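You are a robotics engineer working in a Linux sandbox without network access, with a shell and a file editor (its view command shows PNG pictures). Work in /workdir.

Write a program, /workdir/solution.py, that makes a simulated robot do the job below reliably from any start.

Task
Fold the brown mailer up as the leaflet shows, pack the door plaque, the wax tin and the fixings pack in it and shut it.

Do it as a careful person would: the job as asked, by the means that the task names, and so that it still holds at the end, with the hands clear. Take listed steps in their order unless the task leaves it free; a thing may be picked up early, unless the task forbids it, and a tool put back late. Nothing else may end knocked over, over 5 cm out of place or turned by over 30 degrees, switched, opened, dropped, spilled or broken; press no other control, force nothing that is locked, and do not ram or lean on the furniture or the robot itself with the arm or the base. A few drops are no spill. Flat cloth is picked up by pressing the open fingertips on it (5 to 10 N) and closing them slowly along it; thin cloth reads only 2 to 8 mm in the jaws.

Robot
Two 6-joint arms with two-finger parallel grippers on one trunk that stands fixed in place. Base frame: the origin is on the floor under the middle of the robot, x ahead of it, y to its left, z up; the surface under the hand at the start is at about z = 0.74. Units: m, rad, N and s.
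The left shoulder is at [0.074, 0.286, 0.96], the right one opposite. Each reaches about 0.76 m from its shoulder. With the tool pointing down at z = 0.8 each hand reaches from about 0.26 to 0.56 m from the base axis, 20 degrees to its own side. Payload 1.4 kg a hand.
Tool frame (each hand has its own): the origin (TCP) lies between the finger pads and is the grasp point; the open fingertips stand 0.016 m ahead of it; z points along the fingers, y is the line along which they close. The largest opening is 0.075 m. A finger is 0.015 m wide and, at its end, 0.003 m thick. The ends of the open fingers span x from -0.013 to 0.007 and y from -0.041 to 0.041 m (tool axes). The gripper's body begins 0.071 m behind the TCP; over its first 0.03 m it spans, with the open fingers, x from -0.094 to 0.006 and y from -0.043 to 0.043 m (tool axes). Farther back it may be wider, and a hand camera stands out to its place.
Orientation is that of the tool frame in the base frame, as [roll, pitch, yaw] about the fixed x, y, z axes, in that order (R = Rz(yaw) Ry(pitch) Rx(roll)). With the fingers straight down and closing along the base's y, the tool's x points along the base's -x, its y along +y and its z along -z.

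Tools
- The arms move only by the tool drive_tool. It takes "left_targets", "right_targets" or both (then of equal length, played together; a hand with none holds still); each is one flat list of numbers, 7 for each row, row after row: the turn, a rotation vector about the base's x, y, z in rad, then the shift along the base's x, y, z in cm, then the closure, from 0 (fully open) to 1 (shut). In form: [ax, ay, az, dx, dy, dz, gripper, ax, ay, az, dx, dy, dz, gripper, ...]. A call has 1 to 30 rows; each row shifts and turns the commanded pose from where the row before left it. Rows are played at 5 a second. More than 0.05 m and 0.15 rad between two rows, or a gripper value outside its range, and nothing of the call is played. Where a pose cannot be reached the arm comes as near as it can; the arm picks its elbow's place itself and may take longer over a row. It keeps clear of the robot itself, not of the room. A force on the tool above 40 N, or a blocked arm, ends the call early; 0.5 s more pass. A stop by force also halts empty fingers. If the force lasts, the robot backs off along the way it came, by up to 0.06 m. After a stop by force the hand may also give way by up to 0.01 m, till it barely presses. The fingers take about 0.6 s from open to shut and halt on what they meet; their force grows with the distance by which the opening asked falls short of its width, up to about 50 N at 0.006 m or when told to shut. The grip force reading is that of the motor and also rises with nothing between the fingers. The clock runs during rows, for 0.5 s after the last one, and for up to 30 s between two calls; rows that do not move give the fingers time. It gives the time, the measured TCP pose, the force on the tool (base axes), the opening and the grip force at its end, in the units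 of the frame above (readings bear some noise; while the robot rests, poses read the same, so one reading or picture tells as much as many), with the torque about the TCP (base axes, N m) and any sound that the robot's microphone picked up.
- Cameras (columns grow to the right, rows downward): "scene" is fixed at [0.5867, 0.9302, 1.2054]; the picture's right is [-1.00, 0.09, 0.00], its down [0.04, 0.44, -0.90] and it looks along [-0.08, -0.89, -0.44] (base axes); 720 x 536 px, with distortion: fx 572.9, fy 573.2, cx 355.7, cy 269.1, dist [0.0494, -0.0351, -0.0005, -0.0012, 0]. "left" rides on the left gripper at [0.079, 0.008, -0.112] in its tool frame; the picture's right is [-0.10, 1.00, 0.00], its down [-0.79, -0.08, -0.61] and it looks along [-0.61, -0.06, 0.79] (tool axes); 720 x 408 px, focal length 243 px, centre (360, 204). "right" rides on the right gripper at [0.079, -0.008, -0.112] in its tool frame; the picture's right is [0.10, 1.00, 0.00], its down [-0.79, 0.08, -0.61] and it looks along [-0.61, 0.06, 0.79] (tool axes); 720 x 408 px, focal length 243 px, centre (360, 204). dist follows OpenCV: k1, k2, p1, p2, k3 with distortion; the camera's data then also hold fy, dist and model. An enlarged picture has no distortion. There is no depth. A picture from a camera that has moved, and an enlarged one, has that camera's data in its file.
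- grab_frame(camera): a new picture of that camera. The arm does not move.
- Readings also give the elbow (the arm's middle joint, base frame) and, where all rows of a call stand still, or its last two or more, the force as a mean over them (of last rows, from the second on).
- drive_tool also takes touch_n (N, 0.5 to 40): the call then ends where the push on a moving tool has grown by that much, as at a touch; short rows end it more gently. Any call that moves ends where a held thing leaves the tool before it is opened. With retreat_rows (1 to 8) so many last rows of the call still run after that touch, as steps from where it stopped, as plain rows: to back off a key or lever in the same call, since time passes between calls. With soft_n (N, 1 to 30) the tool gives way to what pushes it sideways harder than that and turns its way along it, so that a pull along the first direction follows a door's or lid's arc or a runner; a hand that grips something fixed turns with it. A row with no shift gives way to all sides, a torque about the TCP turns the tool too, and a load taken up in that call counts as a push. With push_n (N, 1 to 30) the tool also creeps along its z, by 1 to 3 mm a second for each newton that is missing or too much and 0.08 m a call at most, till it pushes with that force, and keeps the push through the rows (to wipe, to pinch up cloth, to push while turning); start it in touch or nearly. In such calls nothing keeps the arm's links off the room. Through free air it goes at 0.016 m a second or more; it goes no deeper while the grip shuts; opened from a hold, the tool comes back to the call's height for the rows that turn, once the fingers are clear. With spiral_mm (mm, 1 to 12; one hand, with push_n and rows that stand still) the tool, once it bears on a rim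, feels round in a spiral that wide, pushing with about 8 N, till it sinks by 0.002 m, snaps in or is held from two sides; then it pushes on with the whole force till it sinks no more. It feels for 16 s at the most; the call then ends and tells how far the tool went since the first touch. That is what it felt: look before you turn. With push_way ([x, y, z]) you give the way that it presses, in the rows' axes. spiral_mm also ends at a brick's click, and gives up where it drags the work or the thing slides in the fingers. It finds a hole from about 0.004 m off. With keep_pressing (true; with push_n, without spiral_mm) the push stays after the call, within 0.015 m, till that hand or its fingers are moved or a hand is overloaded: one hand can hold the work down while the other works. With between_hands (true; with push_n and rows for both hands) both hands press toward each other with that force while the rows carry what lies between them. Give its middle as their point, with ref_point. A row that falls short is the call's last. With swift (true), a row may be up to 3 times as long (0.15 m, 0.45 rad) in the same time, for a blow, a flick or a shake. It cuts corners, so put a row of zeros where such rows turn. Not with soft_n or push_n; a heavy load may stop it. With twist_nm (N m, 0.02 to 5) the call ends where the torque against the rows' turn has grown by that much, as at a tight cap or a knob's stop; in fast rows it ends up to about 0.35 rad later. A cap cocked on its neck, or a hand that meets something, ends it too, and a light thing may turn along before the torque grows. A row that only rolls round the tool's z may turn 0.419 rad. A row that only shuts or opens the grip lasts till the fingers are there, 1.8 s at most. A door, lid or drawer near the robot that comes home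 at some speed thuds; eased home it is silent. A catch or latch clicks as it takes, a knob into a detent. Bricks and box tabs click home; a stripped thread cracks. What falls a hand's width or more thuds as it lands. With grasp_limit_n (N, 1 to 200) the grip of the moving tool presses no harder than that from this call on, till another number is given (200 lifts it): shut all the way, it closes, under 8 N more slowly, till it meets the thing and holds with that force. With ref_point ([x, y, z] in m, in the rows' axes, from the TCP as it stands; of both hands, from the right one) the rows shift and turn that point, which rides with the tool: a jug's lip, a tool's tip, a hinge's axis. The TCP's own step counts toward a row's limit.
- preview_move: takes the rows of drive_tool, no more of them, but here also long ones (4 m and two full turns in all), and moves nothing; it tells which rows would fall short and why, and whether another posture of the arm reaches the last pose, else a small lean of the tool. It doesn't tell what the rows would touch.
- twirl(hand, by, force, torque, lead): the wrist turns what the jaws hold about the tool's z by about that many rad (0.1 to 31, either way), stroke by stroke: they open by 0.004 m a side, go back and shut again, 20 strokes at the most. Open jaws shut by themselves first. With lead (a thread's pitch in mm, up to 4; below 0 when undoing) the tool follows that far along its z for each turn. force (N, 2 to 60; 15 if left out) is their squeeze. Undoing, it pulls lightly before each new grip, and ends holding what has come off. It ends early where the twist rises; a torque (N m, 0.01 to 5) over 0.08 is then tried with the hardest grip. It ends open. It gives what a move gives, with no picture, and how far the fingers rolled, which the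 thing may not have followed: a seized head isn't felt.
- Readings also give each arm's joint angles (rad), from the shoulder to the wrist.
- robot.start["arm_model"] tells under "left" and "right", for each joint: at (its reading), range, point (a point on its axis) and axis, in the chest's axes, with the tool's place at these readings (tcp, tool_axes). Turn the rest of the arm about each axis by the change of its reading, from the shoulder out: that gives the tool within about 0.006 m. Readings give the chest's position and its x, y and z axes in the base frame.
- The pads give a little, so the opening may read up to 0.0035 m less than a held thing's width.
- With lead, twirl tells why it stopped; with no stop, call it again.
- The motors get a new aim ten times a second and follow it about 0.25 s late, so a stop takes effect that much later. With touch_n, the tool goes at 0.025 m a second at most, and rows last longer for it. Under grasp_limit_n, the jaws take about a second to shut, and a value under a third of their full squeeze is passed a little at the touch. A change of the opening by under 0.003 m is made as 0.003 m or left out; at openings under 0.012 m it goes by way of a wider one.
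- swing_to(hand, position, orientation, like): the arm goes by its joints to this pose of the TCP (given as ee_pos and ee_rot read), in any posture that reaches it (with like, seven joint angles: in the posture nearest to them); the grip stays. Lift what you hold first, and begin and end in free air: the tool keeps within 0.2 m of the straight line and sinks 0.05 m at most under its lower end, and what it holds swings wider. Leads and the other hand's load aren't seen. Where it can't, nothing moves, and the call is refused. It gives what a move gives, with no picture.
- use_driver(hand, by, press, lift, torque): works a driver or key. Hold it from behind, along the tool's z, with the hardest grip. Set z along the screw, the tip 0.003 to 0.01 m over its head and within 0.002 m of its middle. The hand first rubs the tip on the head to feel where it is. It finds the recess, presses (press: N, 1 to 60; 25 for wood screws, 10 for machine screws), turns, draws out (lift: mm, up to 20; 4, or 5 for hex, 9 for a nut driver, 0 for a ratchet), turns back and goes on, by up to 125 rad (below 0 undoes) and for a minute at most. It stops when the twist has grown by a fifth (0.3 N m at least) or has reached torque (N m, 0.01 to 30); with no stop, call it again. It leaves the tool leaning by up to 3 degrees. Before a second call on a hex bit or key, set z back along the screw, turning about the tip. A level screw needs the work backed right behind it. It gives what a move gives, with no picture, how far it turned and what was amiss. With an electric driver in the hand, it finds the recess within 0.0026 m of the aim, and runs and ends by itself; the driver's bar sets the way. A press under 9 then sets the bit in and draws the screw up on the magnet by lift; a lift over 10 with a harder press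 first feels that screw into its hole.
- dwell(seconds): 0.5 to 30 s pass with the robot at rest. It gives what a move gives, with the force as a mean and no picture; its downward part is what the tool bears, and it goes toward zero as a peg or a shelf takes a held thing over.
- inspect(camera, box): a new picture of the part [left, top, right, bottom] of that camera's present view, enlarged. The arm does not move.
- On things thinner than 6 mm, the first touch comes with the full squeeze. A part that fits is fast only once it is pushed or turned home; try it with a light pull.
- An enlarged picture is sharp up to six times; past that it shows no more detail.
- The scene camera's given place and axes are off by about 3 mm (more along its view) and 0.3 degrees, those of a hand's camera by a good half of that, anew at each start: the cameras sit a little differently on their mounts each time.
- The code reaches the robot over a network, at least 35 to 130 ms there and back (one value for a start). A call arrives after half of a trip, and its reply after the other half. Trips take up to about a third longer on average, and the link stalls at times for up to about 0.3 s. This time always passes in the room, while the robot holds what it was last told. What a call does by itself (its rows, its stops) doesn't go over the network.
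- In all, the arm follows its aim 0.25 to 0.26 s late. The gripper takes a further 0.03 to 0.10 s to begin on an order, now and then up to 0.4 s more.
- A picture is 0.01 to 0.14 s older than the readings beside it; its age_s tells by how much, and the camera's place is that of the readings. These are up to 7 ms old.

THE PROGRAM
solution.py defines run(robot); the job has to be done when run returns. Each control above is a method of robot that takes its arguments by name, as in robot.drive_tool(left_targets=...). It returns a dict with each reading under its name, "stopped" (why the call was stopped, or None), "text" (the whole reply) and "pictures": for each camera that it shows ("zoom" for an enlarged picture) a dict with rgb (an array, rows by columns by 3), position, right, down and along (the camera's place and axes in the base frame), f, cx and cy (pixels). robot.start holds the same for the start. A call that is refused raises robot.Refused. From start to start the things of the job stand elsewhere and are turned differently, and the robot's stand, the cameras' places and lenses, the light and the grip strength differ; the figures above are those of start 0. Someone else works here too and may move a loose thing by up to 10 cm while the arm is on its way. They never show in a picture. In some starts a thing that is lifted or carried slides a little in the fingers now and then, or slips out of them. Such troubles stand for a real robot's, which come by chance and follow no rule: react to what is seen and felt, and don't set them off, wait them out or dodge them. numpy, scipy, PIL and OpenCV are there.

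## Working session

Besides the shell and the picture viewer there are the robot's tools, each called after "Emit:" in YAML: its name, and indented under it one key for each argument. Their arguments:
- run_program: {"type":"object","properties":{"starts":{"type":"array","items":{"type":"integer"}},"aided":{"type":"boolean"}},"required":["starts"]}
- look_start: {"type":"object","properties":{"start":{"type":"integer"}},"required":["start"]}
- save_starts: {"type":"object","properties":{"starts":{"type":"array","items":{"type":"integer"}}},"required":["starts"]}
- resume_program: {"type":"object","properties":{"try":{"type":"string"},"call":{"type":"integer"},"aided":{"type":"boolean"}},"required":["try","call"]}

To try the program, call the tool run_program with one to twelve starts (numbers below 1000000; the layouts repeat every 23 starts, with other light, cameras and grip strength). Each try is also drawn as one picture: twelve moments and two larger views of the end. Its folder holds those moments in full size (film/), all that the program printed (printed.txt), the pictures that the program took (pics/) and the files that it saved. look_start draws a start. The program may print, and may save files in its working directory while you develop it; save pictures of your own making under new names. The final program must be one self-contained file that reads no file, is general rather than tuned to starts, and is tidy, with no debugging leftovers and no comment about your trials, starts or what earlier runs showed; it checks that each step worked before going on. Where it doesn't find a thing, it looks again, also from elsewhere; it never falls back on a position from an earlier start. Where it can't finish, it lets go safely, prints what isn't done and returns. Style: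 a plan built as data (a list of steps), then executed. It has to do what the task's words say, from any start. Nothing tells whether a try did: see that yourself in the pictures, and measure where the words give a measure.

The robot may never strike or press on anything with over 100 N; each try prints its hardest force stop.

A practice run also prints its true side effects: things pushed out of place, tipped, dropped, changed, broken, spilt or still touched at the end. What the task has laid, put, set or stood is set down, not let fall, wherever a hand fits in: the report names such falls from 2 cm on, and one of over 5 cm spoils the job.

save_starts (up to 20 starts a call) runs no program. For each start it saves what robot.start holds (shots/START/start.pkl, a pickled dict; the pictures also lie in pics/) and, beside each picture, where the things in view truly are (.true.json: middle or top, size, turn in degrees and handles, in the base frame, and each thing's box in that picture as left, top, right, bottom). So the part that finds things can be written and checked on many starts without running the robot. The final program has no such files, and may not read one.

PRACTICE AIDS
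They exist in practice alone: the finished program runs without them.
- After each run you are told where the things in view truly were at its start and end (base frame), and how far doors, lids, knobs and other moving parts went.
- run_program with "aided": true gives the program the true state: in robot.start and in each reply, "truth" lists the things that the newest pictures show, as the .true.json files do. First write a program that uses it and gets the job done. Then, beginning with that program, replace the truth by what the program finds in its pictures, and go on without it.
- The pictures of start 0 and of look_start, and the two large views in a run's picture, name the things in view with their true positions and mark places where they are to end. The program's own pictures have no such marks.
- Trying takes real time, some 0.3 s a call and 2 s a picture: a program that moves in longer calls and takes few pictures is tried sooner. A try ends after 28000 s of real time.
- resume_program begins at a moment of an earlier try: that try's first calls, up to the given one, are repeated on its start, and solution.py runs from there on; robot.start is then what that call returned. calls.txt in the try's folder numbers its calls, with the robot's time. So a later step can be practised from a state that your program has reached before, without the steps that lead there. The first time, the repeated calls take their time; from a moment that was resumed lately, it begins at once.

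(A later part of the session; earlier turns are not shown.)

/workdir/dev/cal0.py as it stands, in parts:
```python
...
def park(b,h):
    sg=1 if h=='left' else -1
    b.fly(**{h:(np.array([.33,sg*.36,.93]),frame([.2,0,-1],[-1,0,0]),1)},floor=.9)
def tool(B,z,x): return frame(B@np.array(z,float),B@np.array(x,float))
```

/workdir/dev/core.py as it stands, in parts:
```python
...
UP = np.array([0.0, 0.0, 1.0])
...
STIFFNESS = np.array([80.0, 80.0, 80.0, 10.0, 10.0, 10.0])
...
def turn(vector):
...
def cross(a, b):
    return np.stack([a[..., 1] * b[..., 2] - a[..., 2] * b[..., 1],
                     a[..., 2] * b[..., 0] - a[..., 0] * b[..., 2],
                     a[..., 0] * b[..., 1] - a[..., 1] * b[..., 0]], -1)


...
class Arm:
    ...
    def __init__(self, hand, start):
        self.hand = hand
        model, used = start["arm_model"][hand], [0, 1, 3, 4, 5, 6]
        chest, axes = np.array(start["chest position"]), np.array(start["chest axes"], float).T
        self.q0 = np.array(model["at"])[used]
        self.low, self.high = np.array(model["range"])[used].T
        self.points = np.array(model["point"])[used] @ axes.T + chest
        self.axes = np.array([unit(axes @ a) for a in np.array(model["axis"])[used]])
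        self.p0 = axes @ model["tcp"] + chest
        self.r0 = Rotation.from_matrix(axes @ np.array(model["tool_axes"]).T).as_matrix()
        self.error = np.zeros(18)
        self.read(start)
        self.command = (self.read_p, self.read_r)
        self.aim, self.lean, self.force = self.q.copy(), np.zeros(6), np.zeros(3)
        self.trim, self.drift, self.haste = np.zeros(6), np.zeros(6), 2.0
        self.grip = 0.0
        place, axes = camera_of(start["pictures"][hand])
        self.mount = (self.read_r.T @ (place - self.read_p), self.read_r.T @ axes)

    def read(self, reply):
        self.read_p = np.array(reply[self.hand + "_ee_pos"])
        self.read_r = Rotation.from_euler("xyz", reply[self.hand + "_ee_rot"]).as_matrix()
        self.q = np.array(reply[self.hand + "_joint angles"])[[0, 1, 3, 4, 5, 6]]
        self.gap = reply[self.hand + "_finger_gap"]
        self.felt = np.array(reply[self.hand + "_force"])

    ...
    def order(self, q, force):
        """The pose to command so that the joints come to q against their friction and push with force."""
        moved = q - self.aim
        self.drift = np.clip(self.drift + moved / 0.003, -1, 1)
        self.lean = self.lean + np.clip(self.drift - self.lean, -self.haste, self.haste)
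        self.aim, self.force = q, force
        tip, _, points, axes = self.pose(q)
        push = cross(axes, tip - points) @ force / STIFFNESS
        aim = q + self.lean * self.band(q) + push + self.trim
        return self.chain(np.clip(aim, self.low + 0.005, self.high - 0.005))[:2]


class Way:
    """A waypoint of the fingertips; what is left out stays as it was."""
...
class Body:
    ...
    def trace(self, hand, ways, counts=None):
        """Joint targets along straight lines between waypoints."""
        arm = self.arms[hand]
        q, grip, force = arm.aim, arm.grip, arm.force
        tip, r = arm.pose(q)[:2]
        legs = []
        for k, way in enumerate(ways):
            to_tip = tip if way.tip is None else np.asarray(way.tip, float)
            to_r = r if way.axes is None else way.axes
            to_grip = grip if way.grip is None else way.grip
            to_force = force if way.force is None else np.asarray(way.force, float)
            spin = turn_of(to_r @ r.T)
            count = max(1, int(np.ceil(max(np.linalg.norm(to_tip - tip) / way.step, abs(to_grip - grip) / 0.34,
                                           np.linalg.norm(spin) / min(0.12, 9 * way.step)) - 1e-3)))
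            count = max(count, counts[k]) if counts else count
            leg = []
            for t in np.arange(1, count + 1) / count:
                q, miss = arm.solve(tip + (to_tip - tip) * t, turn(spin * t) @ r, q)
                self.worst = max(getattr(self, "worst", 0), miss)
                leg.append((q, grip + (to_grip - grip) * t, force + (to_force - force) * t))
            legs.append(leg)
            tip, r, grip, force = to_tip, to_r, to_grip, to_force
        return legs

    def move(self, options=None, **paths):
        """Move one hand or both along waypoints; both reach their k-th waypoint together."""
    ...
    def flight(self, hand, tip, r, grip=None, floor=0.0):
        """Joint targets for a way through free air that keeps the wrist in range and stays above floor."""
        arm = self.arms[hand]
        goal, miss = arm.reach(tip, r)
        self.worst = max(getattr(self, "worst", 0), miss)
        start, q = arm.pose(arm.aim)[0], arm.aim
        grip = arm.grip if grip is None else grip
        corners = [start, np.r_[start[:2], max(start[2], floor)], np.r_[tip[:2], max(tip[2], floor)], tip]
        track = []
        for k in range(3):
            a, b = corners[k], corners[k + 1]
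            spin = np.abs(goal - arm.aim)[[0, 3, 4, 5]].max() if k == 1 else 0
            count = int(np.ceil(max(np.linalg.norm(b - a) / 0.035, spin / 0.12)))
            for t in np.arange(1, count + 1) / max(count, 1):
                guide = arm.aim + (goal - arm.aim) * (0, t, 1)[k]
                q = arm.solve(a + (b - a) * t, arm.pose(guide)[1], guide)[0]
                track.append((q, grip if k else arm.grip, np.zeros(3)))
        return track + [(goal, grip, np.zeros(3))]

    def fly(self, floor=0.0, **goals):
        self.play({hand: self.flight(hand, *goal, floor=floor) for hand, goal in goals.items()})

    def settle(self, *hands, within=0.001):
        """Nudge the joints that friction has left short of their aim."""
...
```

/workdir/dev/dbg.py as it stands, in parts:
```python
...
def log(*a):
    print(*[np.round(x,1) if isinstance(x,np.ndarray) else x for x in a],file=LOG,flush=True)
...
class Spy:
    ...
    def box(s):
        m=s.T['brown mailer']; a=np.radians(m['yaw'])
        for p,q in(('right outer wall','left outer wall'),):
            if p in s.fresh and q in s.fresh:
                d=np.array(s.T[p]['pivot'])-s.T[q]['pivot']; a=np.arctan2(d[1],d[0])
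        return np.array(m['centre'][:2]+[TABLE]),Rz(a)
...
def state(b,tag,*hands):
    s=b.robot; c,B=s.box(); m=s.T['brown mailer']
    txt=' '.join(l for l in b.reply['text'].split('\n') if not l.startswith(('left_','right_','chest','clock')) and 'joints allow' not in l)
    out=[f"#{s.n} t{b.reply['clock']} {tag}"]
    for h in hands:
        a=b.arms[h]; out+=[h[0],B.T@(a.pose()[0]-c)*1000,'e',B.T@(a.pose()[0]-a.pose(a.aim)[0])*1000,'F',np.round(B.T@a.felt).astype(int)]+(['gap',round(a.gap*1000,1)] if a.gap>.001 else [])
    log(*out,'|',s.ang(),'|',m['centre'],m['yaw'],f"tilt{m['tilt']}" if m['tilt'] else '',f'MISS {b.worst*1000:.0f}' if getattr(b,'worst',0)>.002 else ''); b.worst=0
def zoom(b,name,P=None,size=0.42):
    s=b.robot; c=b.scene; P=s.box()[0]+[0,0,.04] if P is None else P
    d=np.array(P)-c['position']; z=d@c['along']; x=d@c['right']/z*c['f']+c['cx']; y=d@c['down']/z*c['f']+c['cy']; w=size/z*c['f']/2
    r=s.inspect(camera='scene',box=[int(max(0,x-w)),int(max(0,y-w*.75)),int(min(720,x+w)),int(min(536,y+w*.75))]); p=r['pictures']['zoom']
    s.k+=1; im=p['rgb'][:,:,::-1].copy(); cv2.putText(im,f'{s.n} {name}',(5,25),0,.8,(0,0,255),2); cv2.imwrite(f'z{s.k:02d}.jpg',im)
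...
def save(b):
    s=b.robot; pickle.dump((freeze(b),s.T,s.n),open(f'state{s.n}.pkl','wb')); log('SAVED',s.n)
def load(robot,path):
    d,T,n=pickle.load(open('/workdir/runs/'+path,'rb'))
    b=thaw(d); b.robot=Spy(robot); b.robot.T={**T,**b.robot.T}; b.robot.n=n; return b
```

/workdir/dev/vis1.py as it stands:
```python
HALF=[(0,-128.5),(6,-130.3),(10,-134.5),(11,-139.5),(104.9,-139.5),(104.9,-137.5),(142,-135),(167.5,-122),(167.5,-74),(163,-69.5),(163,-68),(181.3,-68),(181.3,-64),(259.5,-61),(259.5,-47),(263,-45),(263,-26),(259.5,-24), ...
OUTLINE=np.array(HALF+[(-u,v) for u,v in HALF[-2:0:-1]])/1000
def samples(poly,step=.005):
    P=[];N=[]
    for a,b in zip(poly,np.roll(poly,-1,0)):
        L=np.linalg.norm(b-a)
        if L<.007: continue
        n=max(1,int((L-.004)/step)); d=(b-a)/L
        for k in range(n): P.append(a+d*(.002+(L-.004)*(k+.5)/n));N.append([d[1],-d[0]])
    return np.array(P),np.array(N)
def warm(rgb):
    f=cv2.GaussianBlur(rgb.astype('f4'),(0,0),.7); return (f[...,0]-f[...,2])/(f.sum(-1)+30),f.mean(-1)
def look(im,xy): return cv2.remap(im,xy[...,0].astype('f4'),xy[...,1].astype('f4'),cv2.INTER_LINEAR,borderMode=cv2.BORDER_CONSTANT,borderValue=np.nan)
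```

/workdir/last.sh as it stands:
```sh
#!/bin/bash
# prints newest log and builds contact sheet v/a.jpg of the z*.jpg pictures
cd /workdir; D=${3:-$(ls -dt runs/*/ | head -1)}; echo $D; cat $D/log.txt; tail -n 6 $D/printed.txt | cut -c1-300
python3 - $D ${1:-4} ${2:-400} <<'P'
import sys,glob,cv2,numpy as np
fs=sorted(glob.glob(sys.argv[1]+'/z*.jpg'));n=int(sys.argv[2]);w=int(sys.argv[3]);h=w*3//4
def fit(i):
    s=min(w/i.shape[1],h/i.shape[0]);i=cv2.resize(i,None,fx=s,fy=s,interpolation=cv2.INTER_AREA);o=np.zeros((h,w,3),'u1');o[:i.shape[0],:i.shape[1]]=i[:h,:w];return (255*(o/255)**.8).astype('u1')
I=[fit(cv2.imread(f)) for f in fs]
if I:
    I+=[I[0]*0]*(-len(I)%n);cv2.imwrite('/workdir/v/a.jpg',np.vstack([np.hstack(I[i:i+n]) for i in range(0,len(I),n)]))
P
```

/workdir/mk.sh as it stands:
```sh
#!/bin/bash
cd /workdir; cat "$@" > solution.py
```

View /workdir/v/a.jpg

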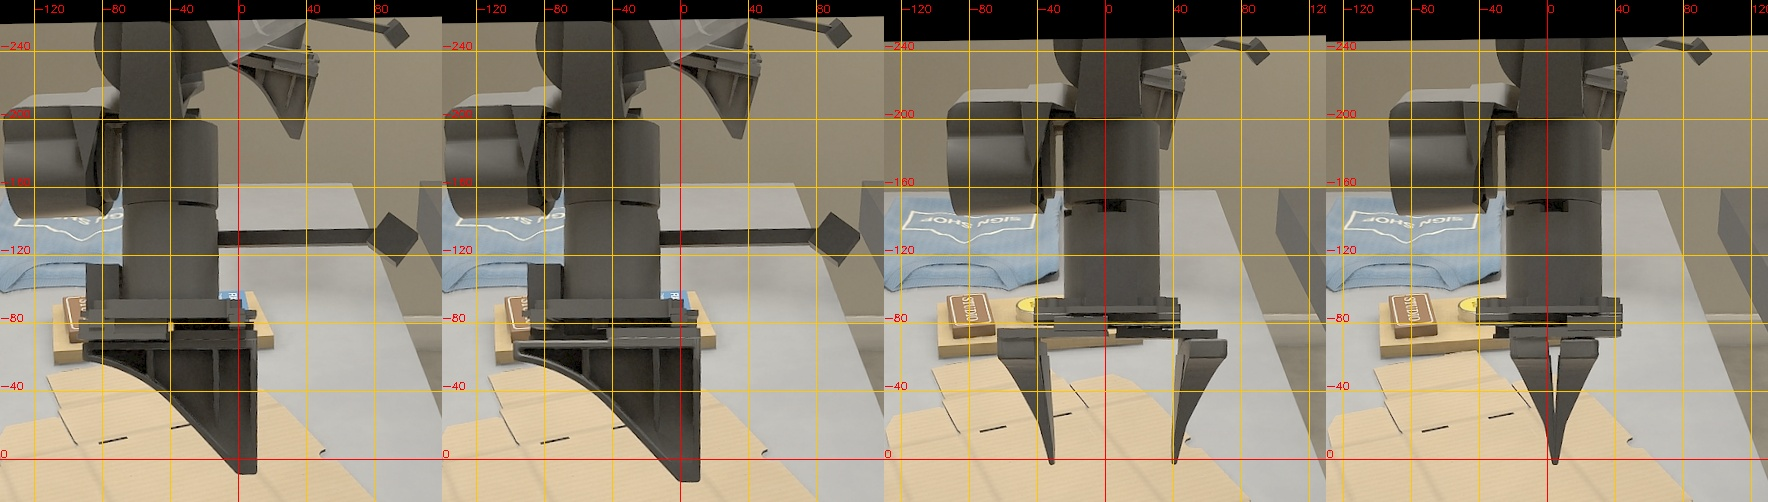

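View /workdir/v/b.jpg

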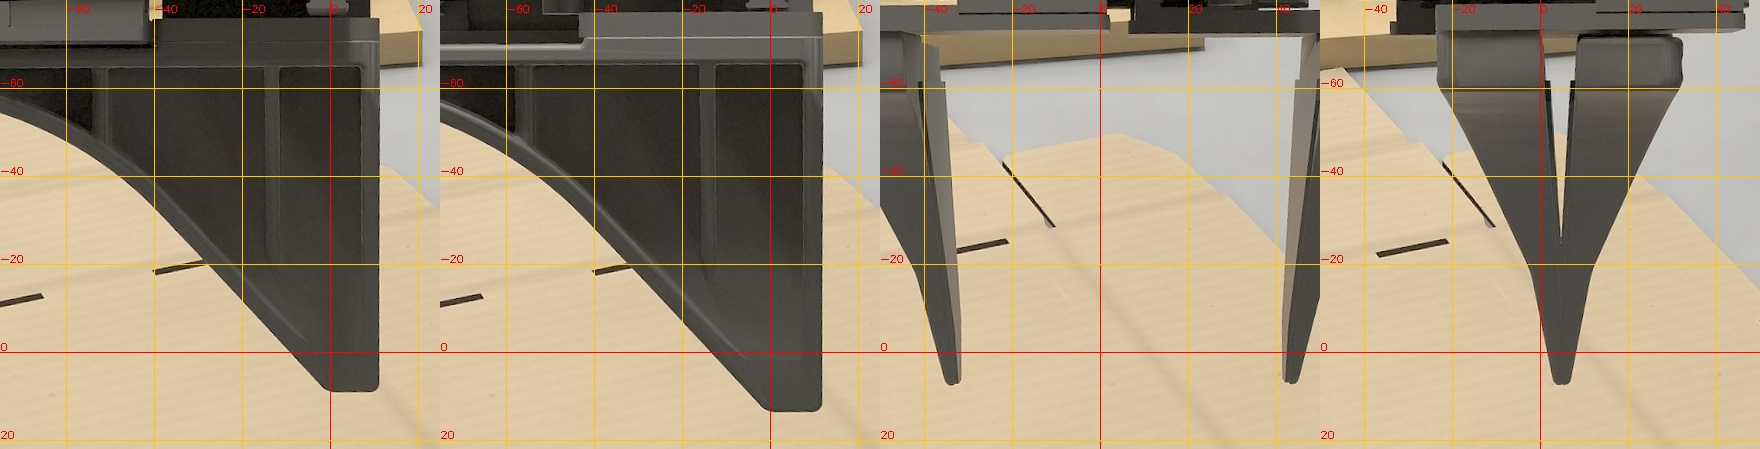

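```bash
cd /workdir
python3 - <<'E'
s=open('/workdir/dev/core.py').read()
s=s.replace("""        self.aim, self.lean, self.force = self.q.copy(), np.zeros(6), np.zeros(3)""","""        self.aim, self.lean, self.force = self.q.copy(), np.zeros(6), np.zeros(6)""")
s=s.replace("""push = cross(axes, tip - points) @ force / STIFFNESS""","""push = (cross(axes, tip - points) @ force[:3] + axes @ force[3:]) / STIFFNESS""")
s=s.replace("""to_force = force if way.force is None else np.asarray(way.force, float)""","""to_force = force if way.force is None else np.r_[way.force, 0, 0, 0][:6]""")
s=s.replace("np.zeros(3)))\n        return track + [(goal, grip, np.zeros(3))]","np.zeros(6)))\n        return track + [(goal, grip, np.zeros(6))]")
open('/workdir/dev/core.py','w').write(s)
s=open('/workdir/dev/dbg.py').read()
s=s.replace("b.robot.n=n; return b","b.robot.n=n\n    for a in b.arms.values():\n        a.force=np.r_[a.force,0,0,0][:6]\n        if not hasattr(a,'drift'): a.drift=a.lean.copy(); a.haste=2\n    return b")
open('/workdir/dev/dbg.py','w').write(s)
E
cat > dev/e6.py <<'E'
def run(robot):
    b=load(robot,'011_start5/state30.pkl')
    c,B=b.robot.box(); W=lambda *p: c+B@np.array(p)/1000
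    L,R=b.arms['left'],b.arms['right']
    u=50; piv=W(u,-139.5-3+76,3)
    def pose(a,g=73):
        Rr=turn(B@[-np.radians(a),0,0])@tool(B,[0,0,-1],[1,0,0]); out=turn(B@[-np.radians(a),0,0])@B@[0,-1,0]
        return piv+out*(g/2+1)/1000,Rr,out
    def way(a,H,T,g=73,dz=0,**k):
        t,Rr,out=pose(a,g); n=-Rr[:,2]; f1=-UP*(H+T*n[2])-T*n*[1,1,0]; f2=T*n
        return Way(t+UP*dz/1000,Rr,force=np.r_[f1+f2,np.cross(piv-t,f1)+np.cross(piv+out*g/1000-t,f2)],**k)
    t,Rr,_=pose(-2.3,75)
    b.fly(right=(t+UP*.012,Rr,0),floor=.78); b.settle('right'); state(b,'above','right')
    b.move(right=[way(-2.3,0,0,75,step=.004),way(-2.3,6,-1,75),way(-2.3,16,-1,75)]); state(b,'down','right')
    b.move(right=[way(-2.3,16,0,72,grip=.2),Way(),Way(),Way()],options=dict(grasp_limit_n=10)); state(b,'pinch','right'); log(b.reply['right_grasp_force']); zoom(b,'pinch',W(u,-100,30),.3); save(b)
    for a in (5,10,15,20,30,40,50):
        b.move(right=[way(a,16,min(a*.4,5),72,step=.003)]); state(b,str(a),'right'); log('   torque',B.T@b.reply['right_torque']*100)
    zoom(b,'50',W(u,-100,30),.3); save(b)
    b.move(right=[way(35,16,3,72,step=.003),way(20,12,0,72,step=.003),Way(grip=0,force=[0,0,0]),Way(W(u,-105,70),pose(0)[1])]); zoom(b,'free',W(u,-100,30),.3); state(b,'free','right'); save(b)
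E
./mk.sh dev/core.py dev/dbg.py dev/vis1.py dev/cal0.py dev/e6.py
```

```text
(no output)
```

Emit:
resume_program:
  try: "011_start5"
  call: 30
  aided: true

```text
start 5: the program ran to its end; ended at 85 s after 16 calls; force stops 0; side effects: none; picture: runs/021_start5/film.png
truly, at the start (base frame, m): brown mailer middle [0.444, 0.097, 0.741], turned -68.0 degrees; door plaque middle [0.565, -0.219, 0.765], turned 102.0 degrees; brown mailer inside top [0.448, 0.099, 0.743], turned -68.0 degrees; wax tin middle [0.486, -0.232, 0.765], turned 99.0 degrees; fixings pack middle [0.407, -0.244, 0.765], turned 94.0 degrees; brown mailer front wall middle [0.349, 0.059, 0.741], turned to 0.0 degrees (shut 90.0, open 0.0); brown mailer right front ear middle [0.401, -0.066, 0.741], turned to -0.0 degrees (shut 90.0, open 0.0); order board middle [0.486, -0.232, 0.748], turned 99.0 degrees; brown mailer left front ear middle [0.299, 0.184, 0.741], turned to -0.0 degrees (shut 90.0, open 0.0); brown mailer right inner wall middle [0.529, -0.11, 0.741], turned to 0.0 degrees (shut 90.0, open 0.0); brown mailer right wall top middle [0.514, -0.074, 0.741], turned to 0.0 degrees (shut 90.0, open 0.0); brown mailer right outer wall middle [0.499, -0.037, 0.741], turned to 0.0 degrees (shut 90.0, open 0.0); brown mailer left outer wall middle [0.39, 0.232, 0.741], turned to 0.0 degrees (shut 90.0, open 0.0); brown mailer left wall top middle [0.375, 0.269, 0.741], turned to 0.0 degrees (shut 90.0, open 0.0); brown mailer left inner wall middle [0.36, 0.305, 0.741], turned to 0.0 degrees (shut 90.0, open 0.0); brown mailer back wall middle [0.54, 0.136, 0.741], turned to -0.0 degrees (shut 90.0, open 0.0)
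truly, at the end (base frame, m): brown mailer middle [0.441, 0.096, 0.742], turned -68.0 degrees; door plaque middle [0.565, -0.219, 0.765], turned 102.0 degrees; brown mailer inside top [0.445, 0.098, 0.743], turned -68.0 degrees; wax tin middle [0.486, -0.232, 0.765], turned 99.0 degrees; brown mailer front wall middle [0.347, 0.057, 0.745], turned to 5.9 degrees (shut 90.0, open 0.0); brown mailer right front ear middle [0.399, -0.067, 0.745], turned to 0.0 degrees (shut 90.0, open 0.0); brown mailer right outer wall middle [0.496, -0.038, 0.742], turned to 0.0 degrees (shut 90.0, open 0.0); brown mailer right wall top middle [0.512, -0.075, 0.742], turned to -0.0 degrees (shut 90.0, open 0.0); brown mailer left front ear middle [0.296, 0.183, 0.745], turned to 0.0 degrees (shut 90.0, open 0.0); brown mailer right inner wall middle [0.526, -0.111, 0.742], turned to -0.0 degrees (shut 90.0, open 0.0); brown mailer left inner wall middle [0.357, 0.304, 0.742], turned to 0.0 degrees (shut 90.0, open 0.0); brown mailer back wall middle [0.537, 0.135, 0.742], turned to -0.0 degrees (shut 90.0, open 0.0); brown mailer left wall top middle [0.371, 0.267, 0.742], turned to 0.0 degrees (shut 90.0, open 0.0); brown mailer right back ear middle [0.587, 0.01, 0.742], turned to 0.0 degrees (shut 90.0, open 0.0); brown mailer left outer wall middle [0.386, 0.231, 0.742], turned to 0.0 degrees (shut 90.0, open 0.0); order board middle [0.486, -0.232, 0.748], turned 99.0 degrees
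truly, parts that move: brown mailer front wall turns from 90 (shut) to 0 (open) degrees: 0 at the start, 0 to 21 on the way, 5.9 at the end; brown mailer right front ear turns from 90 (shut) to 0 (open) degrees: -0 at the start, -0 to -0 on the way, 0 at the end; brown mailer left front ear turns from 90 (shut) to 0 (open) degrees: -0 at the start, -0 to -0 on the way, 0 at the end; brown mailer right inner wall turns from 90 (shut) to 0 (open) degrees: 0 at the start, 0 to 0 on the way, -0 at the end; brown mailer right wall top turns from 90 (shut) to 0 (open) degrees: 0 at the start, 0 to 0 on the way, -0 at the end; brown mailer right outer wall turns from 90 (shut) to 0 (open) degrees: 0 at the start, 0 to 0 on the way, 0 at the end; brown mailer left outer wall turns from 90 (shut) to 0 (open) degrees: 0 at the start, 0 to 0 on the way, 0 at the end; brown mailer left wall top turns from 90 (shut) to 0 (open) degrees: 0 at the start, 0 to 0 on the way, 0 at the end
```

```bash
cd /workdir && ./last.sh 3 500
```

```text
runs/021_start5/
#33 t58.1 above r [  49.7 -104.9   13.2] e [ 0.   0.2 -0.3] F [ 0  0 -1] gap 74.8 |  | [0.444, 0.097, 0.741] -68.0  MISS 39
#34 t60.0 down r [  49.8 -107.7   -0.3] e [ 0.1 -2.6 -1.8] F [-1  2 18] gap 74.4 |  | [0.444, 0.097, 0.741] -68.0  
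#35 t61.3 pinch r [  51.  -107.2   -0.9] e [ 0.5 -4.7 -2.5] F [ 1 -3 18] gap 69.8 |  | [0.443, 0.097, 0.742] -68.0  
12.6
SAVED 36
#37 t63.1 5 r [  51.1 -106.4    3.5] e [ 0.6 -4.  -2.7] F [ 0 -1 17] gap 69.7 | fw=7 | [0.443, 0.097, 0.742] -68.0  
   torque [78.2  4.   2. ]
#38 t64.5 10 r [  51.1 -106.     6.8] e [ 0.6 -4.  -2.6] F [ 1 -1 17] gap 69.7 | fw=12 | [0.443, 0.097, 0.742] -68.0  
   torque [81.5 -3.8 -1. ]
#39 t65.9 15 r [  51.2 -104.5   10.1] e [ 0.7 -3.2 -2.5] F [ 0 -2 16] gap 69.4 | fw=17 | [0.443, 0.097, 0.741] -68.0  
   torque [87.6 -7.4  2. ]
#40 t67.3 20 r [  51.  -104.    12.5] e [-0.  -2.2 -2.8] F [-1  2 14] gap 69.4 | fw=19 | [0.443, 0.097, 0.741] -68.0  MISS 5
   torque [77.6 -5.5 -4. ]
#41 t69.7 30 r [  51.  -104.4   13.4] e [-1.6 -0.7 -6.1] F [-2  3 13] gap 69.4 | fw=19 | [0.443, 0.097, 0.741] -68.0  MISS 22
   torque [ 69.4 -15.1 -17. ]
#42 t73.2 40 r [  51.8 -104.3   14.2] e [-2.   0.4 -9. ] F [-2  2 13] gap 69.2 | fw=20 | [0.443, 0.097, 0.741] -68.0  MISS 39
   torque [ 69.  -10.6 -19. ]
#43 t78.0 50 r [  52.1 -102.4   15.9] e [ -2.5   1.7 -10.1] F [-2  0 12] gap 69.2 | fw=21 | [0.442, 0.097, 0.741] -68.0  MISS 57
   torque [63.1 -9.3 -8. ]
SAVED 44
#46 t84.5 free r [  52.9 -104.    68.5] e [ 3.4 -1.8 -1.5] F [-1  2  0] gap 75.0 | fw=6 | [0.441, 0.096, 0.742] -68.0  MISS 31
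SAVED 46
```

```bash
cd /workdir
cat > dev/e6.py <<'E'
def run(robot):
    b=load(robot,'021_start5/state46.pkl')
    c,B=b.robot.box(); W=lambda *p: c+B@np.array(p)/1000
    L,R=b.arms['left'],b.arms['right']
    u=25; H=-66.4; Rr=tool(B,[-.25,.7,-.75],[1,0,0])
    b.fly(right=(W(u,-152,20),Rr,1),floor=.8); b.settle('right'); state(b,'above','right')
    b.fly(left=(W(-30,35,20),tool(B,[.8,0,-1],[-1,-.8,0]),1),floor=.8); b.settle('left')
    b.move(left=[Way(W(-30,35,2),step=.006),Way(),Way(force=[0,0,-8]),Way(force=B@[2,0,-16])]); state(b,'hold','left')
    def P(a,r=60): a=np.radians(a); return W(u,H-r*np.cos(a)-4*np.sin(a),r*np.sin(a)-2*np.cos(a)+1)
    def F(a,t=3): a=np.radians(a); return B@[0,t*np.sin(a),t*np.cos(a)]
    b.move(right=[Way(W(u,-150,2.5),step=.004),Way(W(u,-128,2.5),step=.004)]); state(b,'under','right'); zoom(b,'under',W(u,-100,30),.3); save(b)
    last=10
    for top in (45,75,90,110,130,160):
        if top>100: Rr=tool(B,[-.25,.5,-.85],[1,0,0])
        b.move(right=[Way(P(a),Rr,force=F(a),step=.008) for a in np.linspace(last,top,(top-last)//12+1)]+[Way()]); state(b,f'to{top}','right'); log('  F',B.T@R.felt)
        if top in(90,130): zoom(b,str(top),W(u,-100,30),.3); save(b)
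        last=max(10,top-55)
        b.move(right=[Way(P(a),force=[0,0,0],step=.01) for a in np.linspace(top,last,5)]); state(b,'free','right')
    b.robot.dwell(seconds=10); zoom(b,'free',W(u,-100,30),.3); state(b,'later','right'); save(b)
E
./mk.sh dev/core.py dev/dbg.py dev/vis1.py dev/cal0.py dev/e6.py
```

```text
(no output)
```

Emit:
resume_program:
  try: "021_start5"
  call: 46
  aided: true

```text
start 5: the program crashed; ended at 101 s after 10 calls; force stops 1, the hardest at 42 N; side effects: mailer is still touched; picture: runs/022_start5/film.png
truly, at the start (base frame, m): brown mailer middle [0.444, 0.097, 0.741], turned -68.0 degrees; door plaque middle [0.565, -0.219, 0.765], turned 102.0 degrees; brown mailer inside top [0.448, 0.099, 0.743], turned -68.0 degrees; wax tin middle [0.486, -0.232, 0.765], turned 99.0 degrees; fixings pack middle [0.407, -0.244, 0.765], turned 94.0 degrees; brown mailer front wall middle [0.349, 0.059, 0.741], turned to 0.0 degrees (shut 90.0, open 0.0); brown mailer right front ear middle [0.401, -0.066, 0.741], turned to -0.0 degrees (shut 90.0, open 0.0); order board middle [0.486, -0.232, 0.748], turned 99.0 degrees; brown mailer left front ear middle [0.299, 0.184, 0.741], turned to -0.0 degrees (shut 90.0, open 0.0); brown mailer right inner wall middle [0.529, -0.11, 0.741], turned to 0.0 degrees (shut 90.0, open 0.0); brown mailer right wall top middle [0.514, -0.074, 0.741], turned to 0.0 degrees (shut 90.0, open 0.0); brown mailer right outer wall middle [0.499, -0.037, 0.741], turned to 0.0 degrees (shut 90.0, open 0.0); brown mailer left outer wall middle [0.39, 0.232, 0.741], turned to 0.0 degrees (shut 90.0, open 0.0); brown mailer left wall top middle [0.375, 0.269, 0.741], turned to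 0.0 degrees (shut 90.0, open 0.0); brown mailer left inner wall middle [0.36, 0.305, 0.741], turned to 0.0 degrees (shut 90.0, open 0.0); brown mailer back wall middle [0.54, 0.136, 0.741], turned to -0.0 degrees (shut 90.0, open 0.0)
truly, at the end (base frame, m): brown mailer middle [0.441, 0.096, 0.741], turned -68.0 degrees; door plaque middle [0.565, -0.219, 0.765], turned 102.0 degrees; brown mailer inside top [0.445, 0.098, 0.743], turned -68.0 degrees; wax tin middle [0.486, -0.232, 0.765], turned 99.0 degrees; fixings pack middle [0.407, -0.244, 0.765], turned 94.0 degrees; brown mailer front wall middle [0.347, 0.057, 0.745], turned to 5.9 degrees (shut 90.0, open 0.0); brown mailer back wall middle [0.537, 0.135, 0.741], turned to -0.0 degrees (shut 90.0, open 0.0); brown mailer left outer wall middle [0.387, 0.23, 0.742], turned to 0.0 degrees (shut 90.0, open 0.0); brown mailer left back ear middle [0.484, 0.26, 0.742], turned to 0.0 degrees (shut 90.0, open 0.0); brown mailer right front ear middle [0.399, -0.067, 0.745], turned to 0.0 degrees (shut 90.0, open 0.0); brown mailer left wall top middle [0.371, 0.267, 0.742], turned to 0.0 degrees (shut 90.0, open 0.0); brown mailer left front ear middle [0.296, 0.183, 0.745], turned to 0.0 degrees (shut 90.0, open 0.0); brown mailer lid middle [0.631, 0.174, 0.742], turned to 0.0 degrees (shut 90.0, open 0.0); brown mailer left inner wall middle [0.357, 0.304, 0.742], turned to 0.0 degrees (shut 90.0, open 0.0); brown mailer right outer wall middle [0.496, -0.038, 0.742], turned to 0.0 degrees (shut 90.0, open 0.0); brown mailer right back ear middle [0.587, 0.01, 0.742], turned to 0.0 degrees (shut 90.0, open 0.0)
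truly, parts that move: brown mailer front wall turns from 90 (shut) to 0 (open) degrees: 0 at the start, 0 to 21 on the way, 5.9 at the end; brown mailer right front ear turns from 90 (shut) to 0 (open) degrees: -0 at the start, -0 to -0 on the way, 0 at the end; brown mailer left front ear turns from 90 (shut) to 0 (open) degrees: -0 at the start, -0 to -0 on the way, 0 at the end; brown mailer right inner wall turns from 90 (shut) to 0 (open) degrees: 0 at the start, 0 to 0 on the way, -0 at the end; brown mailer right wall top turns from 90 (shut) to 0 (open) degrees: 0 at the start, 0 to 0 on the way, -0 at the end; brown mailer right outer wall turns from 90 (shut) to 0 (open) degrees: 0 at the start, 0 to 0 on the way, 0 at the end; brown mailer left outer wall turns from 90 (shut) to 0 (open) degrees: 0 at the start, 0 to 0 on the way, 0 at the end; brown mailer left wall top turns from 90 (shut) to 0 (open) degrees: 0 at the start, 0 to 0 on the way, 0 at the end
Traceback (most recent call last):
  File "solution.py", line 412, in run
    b.move(right=[Way(W(u,-150,2.5),step=.004),Way(W(u,-128,2.5),step=.004)]); state(b,'under','right'); zoom(b,'under',W(u,-100,30),.3); save(b)
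    ~~~~~~^^^^^^^^^^^^^^^^^^^^^^^^^^^^^^^^^^^^^^^^^^^^^^^^^^^^^^^^^^^^^^^^^^^
  File "solution.py", line 244, in move
    self.play({hand: sum(self.trace(hand, ways, counts), []) for hand, ways in paths.items()}, **(options or {}))
    ~~~~~~~~~^^^^^^^^^^^^^^^^^^^^^^^^^^^^^^^^^^^^^^^^^^^^^^^^^^^^^^^^^^^^^^^^^^^^^^^^^^^^^^^^^^^^^^^^^^^^^^^^^^^^
  File "solution.py", line 209, in play
    raise Trouble("the move was stopped: " + self.reply["stopped"])
<run_path>.Trouble: the move was stopped: stopped in row 11 (right hand): the force on the tool passed its limit at 42 N (the readings are from after the stop); the commanded pose is now the measured one
```

```bash
cd /workdir && ./last.sh 4 450
```

```text
runs/022_start5/
#50 t91.1 above r [  23.4 -152.6   19.5] e [-0.4 -0.4 -0.5] F [ 0  1 -1] | fw=6 | [0.441, 0.096, 0.742] -68.0  
#55 t98.2 hold l [-32.8  32.3   3.6] e [-3.1 -2.9  1.6] F [-6  0 22] | fw=6 | [0.441, 0.096, 0.741] -68.0  
   !#56 stops so far: 1, the hardest at 42 N stopped in row 11 (right hand): the force on the tool passed its limit at 42 N (the readings are from after the stop); the commanded pose is now the measured one ['stops so far'] stopped in row 11 (right hand): the force on the tool passed its limit at 42 N (the readings are from after the stop); the commanded pose is now the measured one
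  File "solution.py", line 244, in move
    self.play({hand: sum(self.trace(hand, ways, counts), []) for hand, ways in paths.items()}, **(options or {}))
    ~~~~~~~~~^^^^^^^^^^^^^^^^^^^^^^^^^^^^^^^^^^^^^^^^^^^^^^^^^^^^^^^^^^^^^^^^^^^^^^^^^^^^^^^^^^^^^^^^^^^^^^^^^^^^
  File "solution.py", line 209, in play
    raise Trouble("the move was stopped: " + self.reply["stopped"])
<run_path>.Trouble: the move was stopped: stopped in row 11 (right hand): the force on the tool passed its limit at 42 N (the readings are from after the stop); the commanded pose is now the measured one
```

```bash
cd /workdir
cat > dev/e6.py <<'E'
def run(robot):
    b=load(robot,'011_start5/state30.pkl')
    c,B=b.robot.box(); W=lambda *p: c+B@np.array(p)/1000
    L,R=b.arms['left'],b.arms['right']; park(b,'right')
    u=0; piv=W(u,-139.5+5+76,3)
    def pose(a,g=73):
        Rr=turn(B@[-np.radians(a),0,0])@tool(B,[.2,0,-1],[-1,0,0]); out=turn(B@[-np.radians(a),0,0])@B@[0,-1,0]
        return piv+out*(g/2+1)/1000,Rr,out
    def way(a,H,T,g=73,dz=0,**k):
        t,Rr,out=pose(a,g); n=turn(B@[-np.radians(a),0,0])@UP; f1=-UP*(H+T*n[2])-T*n*[1,1,0]; f2=T*n
        return Way(t+UP*dz/1000,Rr,force=np.r_[f1+f2,np.cross(piv-t,f1)+np.cross(piv+out*g/1000-t,f2)],**k)
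    t,Rr,_=pose(-2.3,75)
    b.fly(left=(t+UP*.012,Rr,0),floor=.78); b.settle('left'); state(b,'above','left')
    b.move(left=[way(-2.3,0,0,75,1,step=.004),way(-2.3,6,-1,75,1),way(-2.3,16,-1,75,1)]); state(b,'down','left')
    b.move(left=[way(-2.3,16,0,72,1,grip=.2),Way(),Way(),Way()],options=dict(grasp_limit_n=10)); state(b,'pinch','left'); log(b.reply['left_grasp_force']); zoom(b,'pinch',W(u,-100,30),.3); save(b)
    for a in (10,20,30,40,50):
        b.move(left=[way(a,16,min(a*.4,5),72,step=.003)]); state(b,str(a),'left'); log('   torque',B.T@b.reply['left_torque']*100)
    zoom(b,'50',W(u,-100,30),.3); save(b)
    b.move(left=[way(35,16,3,72,step=.003),way(28,12,0,72,step=.003),Way(grip=0,force=[0,0,0]),Way(pose(28)[0]+B@[0,-.005,.05])]); zoom(b,'free',W(u,-100,30),.3); state(b,'free','left'); save(b)
E
./mk.sh dev/core.py dev/dbg.py dev/vis1.py dev/cal0.py dev/e6.py
```

```text
(no output)
```

Emit:
resume_program:
  try: "011_start5"
  call: 30
  aided: true

```text
start 5: the program ran to its end; ended at 81 s after 16 calls; force stops 0; side effects: none; picture: runs/023_start5/film.png
truly, at the start (base frame, m): brown mailer middle [0.444, 0.097, 0.741], turned -68.0 degrees; door plaque middle [0.565, -0.219, 0.765], turned 102.0 degrees; brown mailer inside top [0.448, 0.099, 0.743], turned -68.0 degrees; wax tin middle [0.486, -0.232, 0.765], turned 99.0 degrees; fixings pack middle [0.407, -0.244, 0.765], turned 94.0 degrees; brown mailer front wall middle [0.349, 0.059, 0.741], turned to 0.0 degrees (shut 90.0, open 0.0); brown mailer right front ear middle [0.401, -0.066, 0.741], turned to -0.0 degrees (shut 90.0, open 0.0); order board middle [0.486, -0.232, 0.748], turned 99.0 degrees; brown mailer left front ear middle [0.299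, 0.184, 0.741], turned to -0.0 degrees (shut 90.0, open 0.0); brown mailer right inner wall middle [0.529, -0.11, 0.741], turned to 0.0 degrees (shut 90.0, open 0.0); brown mailer right wall top middle [0.514, -0.074, 0.741], turned to 0.0 degrees (shut 90.0, open 0.0); brown mailer right outer wall middle [0.499, -0.037, 0.741], turned to 0.0 degrees (shut 90.0, open 0.0); brown mailer left outer wall middle [0.39, 0.232, 0.741], turned to 0.0 degrees (shut 90.0, open 0.0); brown mailer left wall top middle [0.375, 0.269, 0.741], turned to 0.0 degrees (shut 90.0, open 0.0); brown mailer left inner wall middle [0.36, 0.305, 0.741], turned to 0.0 degrees (shut 90.0, open 0.0); brown mailer back wall middle [0.54, 0.136, 0.741], turned to -0.0 degrees (shut 90.0, open 0.0)
truly, at the end (base frame, m): brown mailer middle [0.443, 0.097, 0.742], turned -68.0 degrees; door plaque middle [0.565, -0.219, 0.765], turned 102.0 degrees; brown mailer inside top [0.447, 0.099, 0.743], turned -68.0 degrees; wax tin middle [0.486, -0.232, 0.765], turned 99.0 degrees; fixings pack middle [0.407, -0.244, 0.765], turned 94.0 degrees; brown mailer front wall middle [0.348, 0.059, 0.742], turned to 0.2 degrees (shut 90.0, open 0.0); brown mailer left front ear middle [0.299, 0.184, 0.742], turned to 0.0 degrees (shut 90.0, open 0.0); brown mailer right front ear middle [0.4, -0.066, 0.742], turned to 0.0 degrees (shut 90.0, open 0.0); brown mailer left outer wall middle [0.389, 0.232, 0.742], turned to 0.0 degrees (shut 90.0, open 0.0); brown mailer right outer wall middle [0.498, -0.037, 0.742], turned to 0.0 degrees (shut 90.0, open 0.0); brown mailer back wall middle [0.539, 0.136, 0.742], turned to -0.0 degrees (shut 90.0, open 0.0); brown mailer left wall top middle [0.374, 0.269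, 0.742], turned to 0.0 degrees (shut 90.0, open 0.0); brown mailer right wall top middle [0.513, -0.074, 0.742], turned to -0.0 degrees (shut 90.0, open 0.0); brown mailer left back ear middle [0.487, 0.261, 0.742], turned to 0.0 degrees (shut 90.0, open 0.0); brown mailer left inner wall middle [0.36, 0.305, 0.742], turned to 0.0 degrees (shut 90.0, open 0.0); brown mailer right back ear middle [0.588, 0.01, 0.742], turned to 0.0 degrees (shut 90.0, open 0.0)
truly, parts that move: brown mailer front wall turns from 90 (shut) to 0 (open) degrees: 0 at the start, 0 to 0.2 on the way, 0.2 at the end; brown mailer right front ear turns from 90 (shut) to 0 (open) degrees: -0 at the start, -0 to -0 on the way, 0 at the end; brown mailer left front ear turns from 90 (shut) to 0 (open) degrees: -0 at the start, -0 to -0 on the way, 0 at the end; brown mailer right inner wall turns from 90 (shut) to 0 (open) degrees: 0 at the start, 0 to 0 on the way, -0 at the end; brown mailer right wall top turns from 90 (shut) to 0 (open) degrees: 0 at the start, 0 to 0 on the way, -0 at the end; brown mailer right outer wall turns from 90 (shut) to 0 (open) degrees: 0 at the start, 0 to 0 on the way, 0 at the end; brown mailer left outer wall turns from 90 (shut) to 0 (open) degrees: 0 at the start, 0 to 0 on the way, 0 at the end; brown mailer left wall top turns from 90 (shut) to 0 (open) degrees: 0 at the start, 0 to 0 on the way, 0 at the end
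```

```bash
cd /workdir && ./last.sh 3 500
```

```text
runs/023_start5/
#35 t63.2 above l [ -1.8 -99.5  12.8] e [-1.5 -2.5 -0.7] F [ 0  1 -1] gap 74.8 |  | [0.444, 0.097, 0.741] -68.0  MISS 39
#36 t64.8 down l [  -3.  -100.     0.3] e [-2.7 -3.1 -2.2] F [ 1  2 18] gap 74.8 |  | [0.444, 0.097, 0.742] -68.0  
#37 t66.1 pinch l [ -2.6 -98.    0.4] e [-2.6 -2.6 -2.1] F [-1 -1 19] gap 70.6 |  | [0.444, 0.097, 0.742] -68.0  
8.5
SAVED 38
#39 t68.4 10 l [ -2.2 -93.2   6.6] e [-2.5  0.7 -2.9] F [ 1  1 16] gap 59.5 |  | [0.443, 0.097, 0.742] -68.0  
   torque [57.6  3.7  1. ]
#40 t70.4 20 l [ -1.4 -91.6  12.3] e [-1.7  0.7 -3.4] F [ 0  1 16] gap 59.3 |  | [0.443, 0.097, 0.742] -68.0  
   torque [49.8  5.8  6. ]
#41 t72.4 30 l [ -0.  -88.   17.3] e [-0.4  1.6 -4.2] F [ 0  1 16] gap 59.0 |  | [0.443, 0.097, 0.742] -68.0  
   torque [42.9  2.1  0. ]
#42 t74.3 40 l [  0.2 -83.2  21.7] e [-0.1  2.7 -5.1] F [-1  1 16] gap 58.8 |  | [0.443, 0.097, 0.742] -68.0  
   torque [33.4  2.7  0. ]
#43 t76.3 50 l [ -0.4 -79.8  24.8] e [ 0.1  3.3 -5.9] F [ 1  3 17] gap 58.7 |  | [0.443, 0.097, 0.742] -68.0  MISS 8
   torque [30.3  2.9  0. ]
SAVED 44
#46 t80.8 free l [ -1.  -94.6  69.9] e [-1.4  1.1 -0.7] F [ 0  0 -1] gap 75.0 |  | [0.443, 0.097, 0.742] -68.0  
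SAVED 46
```

```bash
cd /workdir && sed -i 's/u=0; piv=W(u,-139.5+5+76,3)/u=-30; piv=W(u,-139.5-2+76,3)/; s/tool(B,\[.2,0,-1\],\[-1,0,0\]); out/tool(B,[0,0,-1],[-1,0,0]); out/; s/,75,1,step/,75,0,step/; s/,75,1)/,75,0)/g; s/72,1,grip/72,0,grip/' dev/e6.py && ./mk.sh dev/core.py dev/dbg.py dev/vis1.py dev/cal0.py dev/e6.py
```

```text
(no output)
```

Emit:
resume_program:
  try: "011_start5"
  call: 30
  aided: true

```text
start 5: the program ran to its end; ended at 81 s after 16 calls; force stops 0; side effects: none; picture: runs/024_start5/film.png
truly, at the start (base frame, m): brown mailer middle [0.444, 0.097, 0.741], turned -68.0 degrees; door plaque middle [0.565, -0.219, 0.765], turned 102.0 degrees; brown mailer inside top [0.448, 0.099, 0.743], turned -68.0 degrees; wax tin middle [0.486, -0.232, 0.765], turned 99.0 degrees; fixings pack middle [0.407, -0.244, 0.765], turned 94.0 degrees; brown mailer front wall middle [0.349, 0.059, 0.741], turned to 0.0 degrees (shut 90.0, open 0.0); brown mailer right front ear middle [0.401, -0.066, 0.741], turned to -0.0 degrees (shut 90.0, open 0.0); order board middle [0.486, -0.232, 0.748], turned 99.0 degrees; brown mailer left front ear middle [0.299, 0.184, 0.741], turned to -0.0 degrees (shut 90.0, open 0.0); brown mailer right inner wall middle [0.529, -0.11, 0.741], turned to 0.0 degrees (shut 90.0, open 0.0); brown mailer right wall top middle [0.514, -0.074, 0.741], turned to 0.0 degrees (shut 90.0, open 0.0); brown mailer right outer wall middle [0.499, -0.037, 0.741], turned to 0.0 degrees (shut 90.0, open 0.0); brown mailer left outer wall middle [0.39, 0.232, 0.741], turned to 0.0 degrees (shut 90.0, open 0.0); brown mailer left wall top middle [0.375, 0.269, 0.741], turned to 0.0 degrees (shut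 90.0, open 0.0); brown mailer left inner wall middle [0.36, 0.305, 0.741], turned to 0.0 degrees (shut 90.0, open 0.0); brown mailer back wall middle [0.54, 0.136, 0.741], turned to -0.0 degrees (shut 90.0, open 0.0)
truly, at the end (base frame, m): brown mailer middle [0.443, 0.097, 0.742], turned -68.0 degrees; door plaque middle [0.565, -0.219, 0.765], turned 102.0 degrees; brown mailer inside top [0.447, 0.098, 0.743], turned -68.0 degrees; wax tin middle [0.486, -0.232, 0.765], turned 99.0 degrees; fixings pack middle [0.407, -0.244, 0.765], turned 94.0 degrees; brown mailer front wall middle [0.35, 0.059, 0.754], turned to 19.7 degrees (shut 90.0, open 0.0); brown mailer left front ear middle [0.3, 0.184, 0.753], turned to 0.0 degrees (shut 90.0, open 0.0); brown mailer left outer wall middle [0.388, 0.231, 0.742], turned to 0.0 degrees (shut 90.0, open 0.0); brown mailer right front ear middle [0.402, -0.066, 0.753], turned to 0.0 degrees (shut 90.0, open 0.0); brown mailer left wall top middle [0.373, 0.268, 0.742], turned to -0.0 degrees (shut 90.0, open 0.0); brown mailer back wall middle [0.538, 0.136, 0.742], turned to -0.0 degrees (shut 90.0, open 0.0); brown mailer right outer wall middle [0.498, -0.037, 0.742], turned to 0.0 degrees (shut 90.0, open 0.0); brown mailer left inner wall middle [0.358, 0.304, 0.742], turned to -0.0 degrees (shut 90.0, open 0.0); brown mailer left back ear middle [0.486, 0.26, 0.742], turned to 0.0 degrees (shut 90.0, open 0.0); brown mailer right wall top middle [0.513, -0.074, 0.742], turned to -0.0 degrees (shut 90.0, open 0.0); brown mailer right back ear middle [0.588, 0.01, 0.742], turned to 0.0 degrees (shut 90.0, open 0.0)
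truly, parts that move: brown mailer front wall turns from 90 (shut) to 0 (open) degrees: 0 at the start, 0 to 44.9 on the way, 19.7 at the end; brown mailer right front ear turns from 90 (shut) to 0 (open) degrees: -0 at the start, -0 to -0 on the way, 0 at the end; brown mailer left front ear turns from 90 (shut) to 0 (open) degrees: -0 at the start, -0 to -0 on the way, 0 at the end; brown mailer right inner wall turns from 90 (shut) to 0 (open) degrees: 0 at the start, 0 to 0 on the way, -0 at the end; brown mailer right wall top turns from 90 (shut) to 0 (open) degrees: 0 at the start, 0 to 0 on the way, -0 at the end; brown mailer right outer wall turns from 90 (shut) to 0 (open) degrees: 0 at the start, 0 to 0 on the way, 0 at the end; brown mailer left outer wall turns from 90 (shut) to 0 (open) degrees: 0 at the start, 0 to 0 on the way, 0 at the end; brown mailer left wall top turns from 90 (shut) to 0 (open) degrees: 0 at the start, 0 to 0 on the way, -0 at the end
```

```bash
cd /workdir && ./last.sh 3 500
```

```text
runs/024_start5/
#35 t63.1 above l [ -28.5 -103.1   15.1] e [1.8 0.8 1.6] F [ 0  0 -1] gap 74.8 |  | [0.444, 0.097, 0.741] -68.0  MISS 39
#36 t64.7 down l [ -32.3 -105.7   -1.2] e [-1.9 -1.8 -2.7] F [ 1  1 18] gap 74.5 |  | [0.444, 0.097, 0.742] -68.0  
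#37 t66.1 pinch l [ -31.1 -104.3   -0.9] e [-1.2 -2.9 -2.4] F [ 0 -1 18] gap 69.6 |  | [0.443, 0.097, 0.742] -68.0  
11.0
SAVED 38
#39 t68.3 10 l [ -31.2 -103.2    7. ] e [-1.2 -2.3 -2.4] F [-1 -1 16] gap 69.6 | fw=12 | [0.443, 0.097, 0.742] -68.0  
   torque [87.7  3.4  1. ]
#40 t70.3 20 l [ -30.8 -100.6   13.7] e [-0.9 -1.4 -1.9] F [-1 -1 17] gap 69.6 | fw=22 | [0.443, 0.097, 0.741] -68.0  
   torque [83.8  1.8 -2. ]
#41 t72.3 30 l [-30.9 -98.   18.5] e [-1.  -1.5 -3. ] F [ 0 -1 16] gap 69.4 | fw=32 | [0.443, 0.097, 0.741] -68.0  
   torque [74.5  0.1 -9. ]
#42 t74.3 40 l [-30.4 -92.7  23.9] e [-0.3  0.4 -2.8] F [-1  0 16] gap 69.2 | fw=42 | [0.443, 0.097, 0.741] -68.0  
   torque [64.4 -3.4 -6. ]
#43 t76.3 50 l [-31.3 -90.7  26.1] e [ 0.5  1.  -3.6] F [ 2  3 14] gap 69.0 | fw=45 | [0.443, 0.097, 0.741] -68.0  MISS 15
   torque [56.7  9.5 -1. ]
SAVED 44
#46 t80.6 free l [ -31.6 -100.3   69.8] e [-1.4  2.2 -0.8] F [ 0  1 -1] gap 75.0 | fw=20 | [0.443, 0.097, 0.742] -68.0  
SAVED 46
```

```bash
cd /workdir
cat > dev/e6.py <<'E'
def run(robot):
    b=load(robot,'024_start5/state46.pkl')
    c,B=b.robot.box(); W=lambda *p: c+B@np.array(p)/1000
    L,R=b.arms['left'],b.arms['right']
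    u=40; H=-66.4; Rr=tool(B,[-.25,.7,-.75],[1,0,0])
    b.fly(left=(W(-30,40,20),tool(B,[.8,-.1,-1],[-1,-.8,0]),1),floor=.81); b.settle('left')
    b.move(left=[Way(W(-30,40,2),step=.006),Way(),Way(force=[0,0,-8]),Way(force=B@[2,0,-16])]); state(b,'hold','left')
    b.fly(right=(W(u,-160,30),Rr,1),floor=.8); b.settle('right'); state(b,'above','right')
    def P(a,r=60): a=np.radians(a); return W(u,H-r*np.cos(a)-4*np.sin(a),r*np.sin(a)-2*np.cos(a)+1)
    def F(a,t=4): a=np.radians(a); return B@[0,t*np.sin(a),t*np.cos(a)]
    b.move(right=[Way(W(u,-152,10),step=.006),Way(W(u,-125,10),step=.006)]); state(b,'under','right'); zoom(b,'under',W(u,-100,30),.3); save(b)
    last=15
    for top in (60,75,90,110,130,160):
        if top>100: Rr=tool(B,[-.25,.5,-.85],[1,0,0])
        b.move(right=[Way(P(a),Rr,force=F(a),step=.008) for a in np.linspace(last,top,(top-last)//12+1)]+[Way()]); state(b,f'to{top}','right')
        if top in(90,130): zoom(b,str(top),W(u,-100,30),.3); save(b)
        last=max(15,top//2-15)
        b.move(right=[Way(P(a),force=[0,0,0],step=.01) for a in np.linspace(top,last,5)]); state(b,'free','right')
    b.robot.dwell(seconds=10); zoom(b,'free',W(u,-100,30),.3); state(b,'later','right'); save(b)
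E
./mk.sh dev/core.py dev/dbg.py dev/vis1.py dev/cal0.py dev/e6.py
```

```text
(no output)
```

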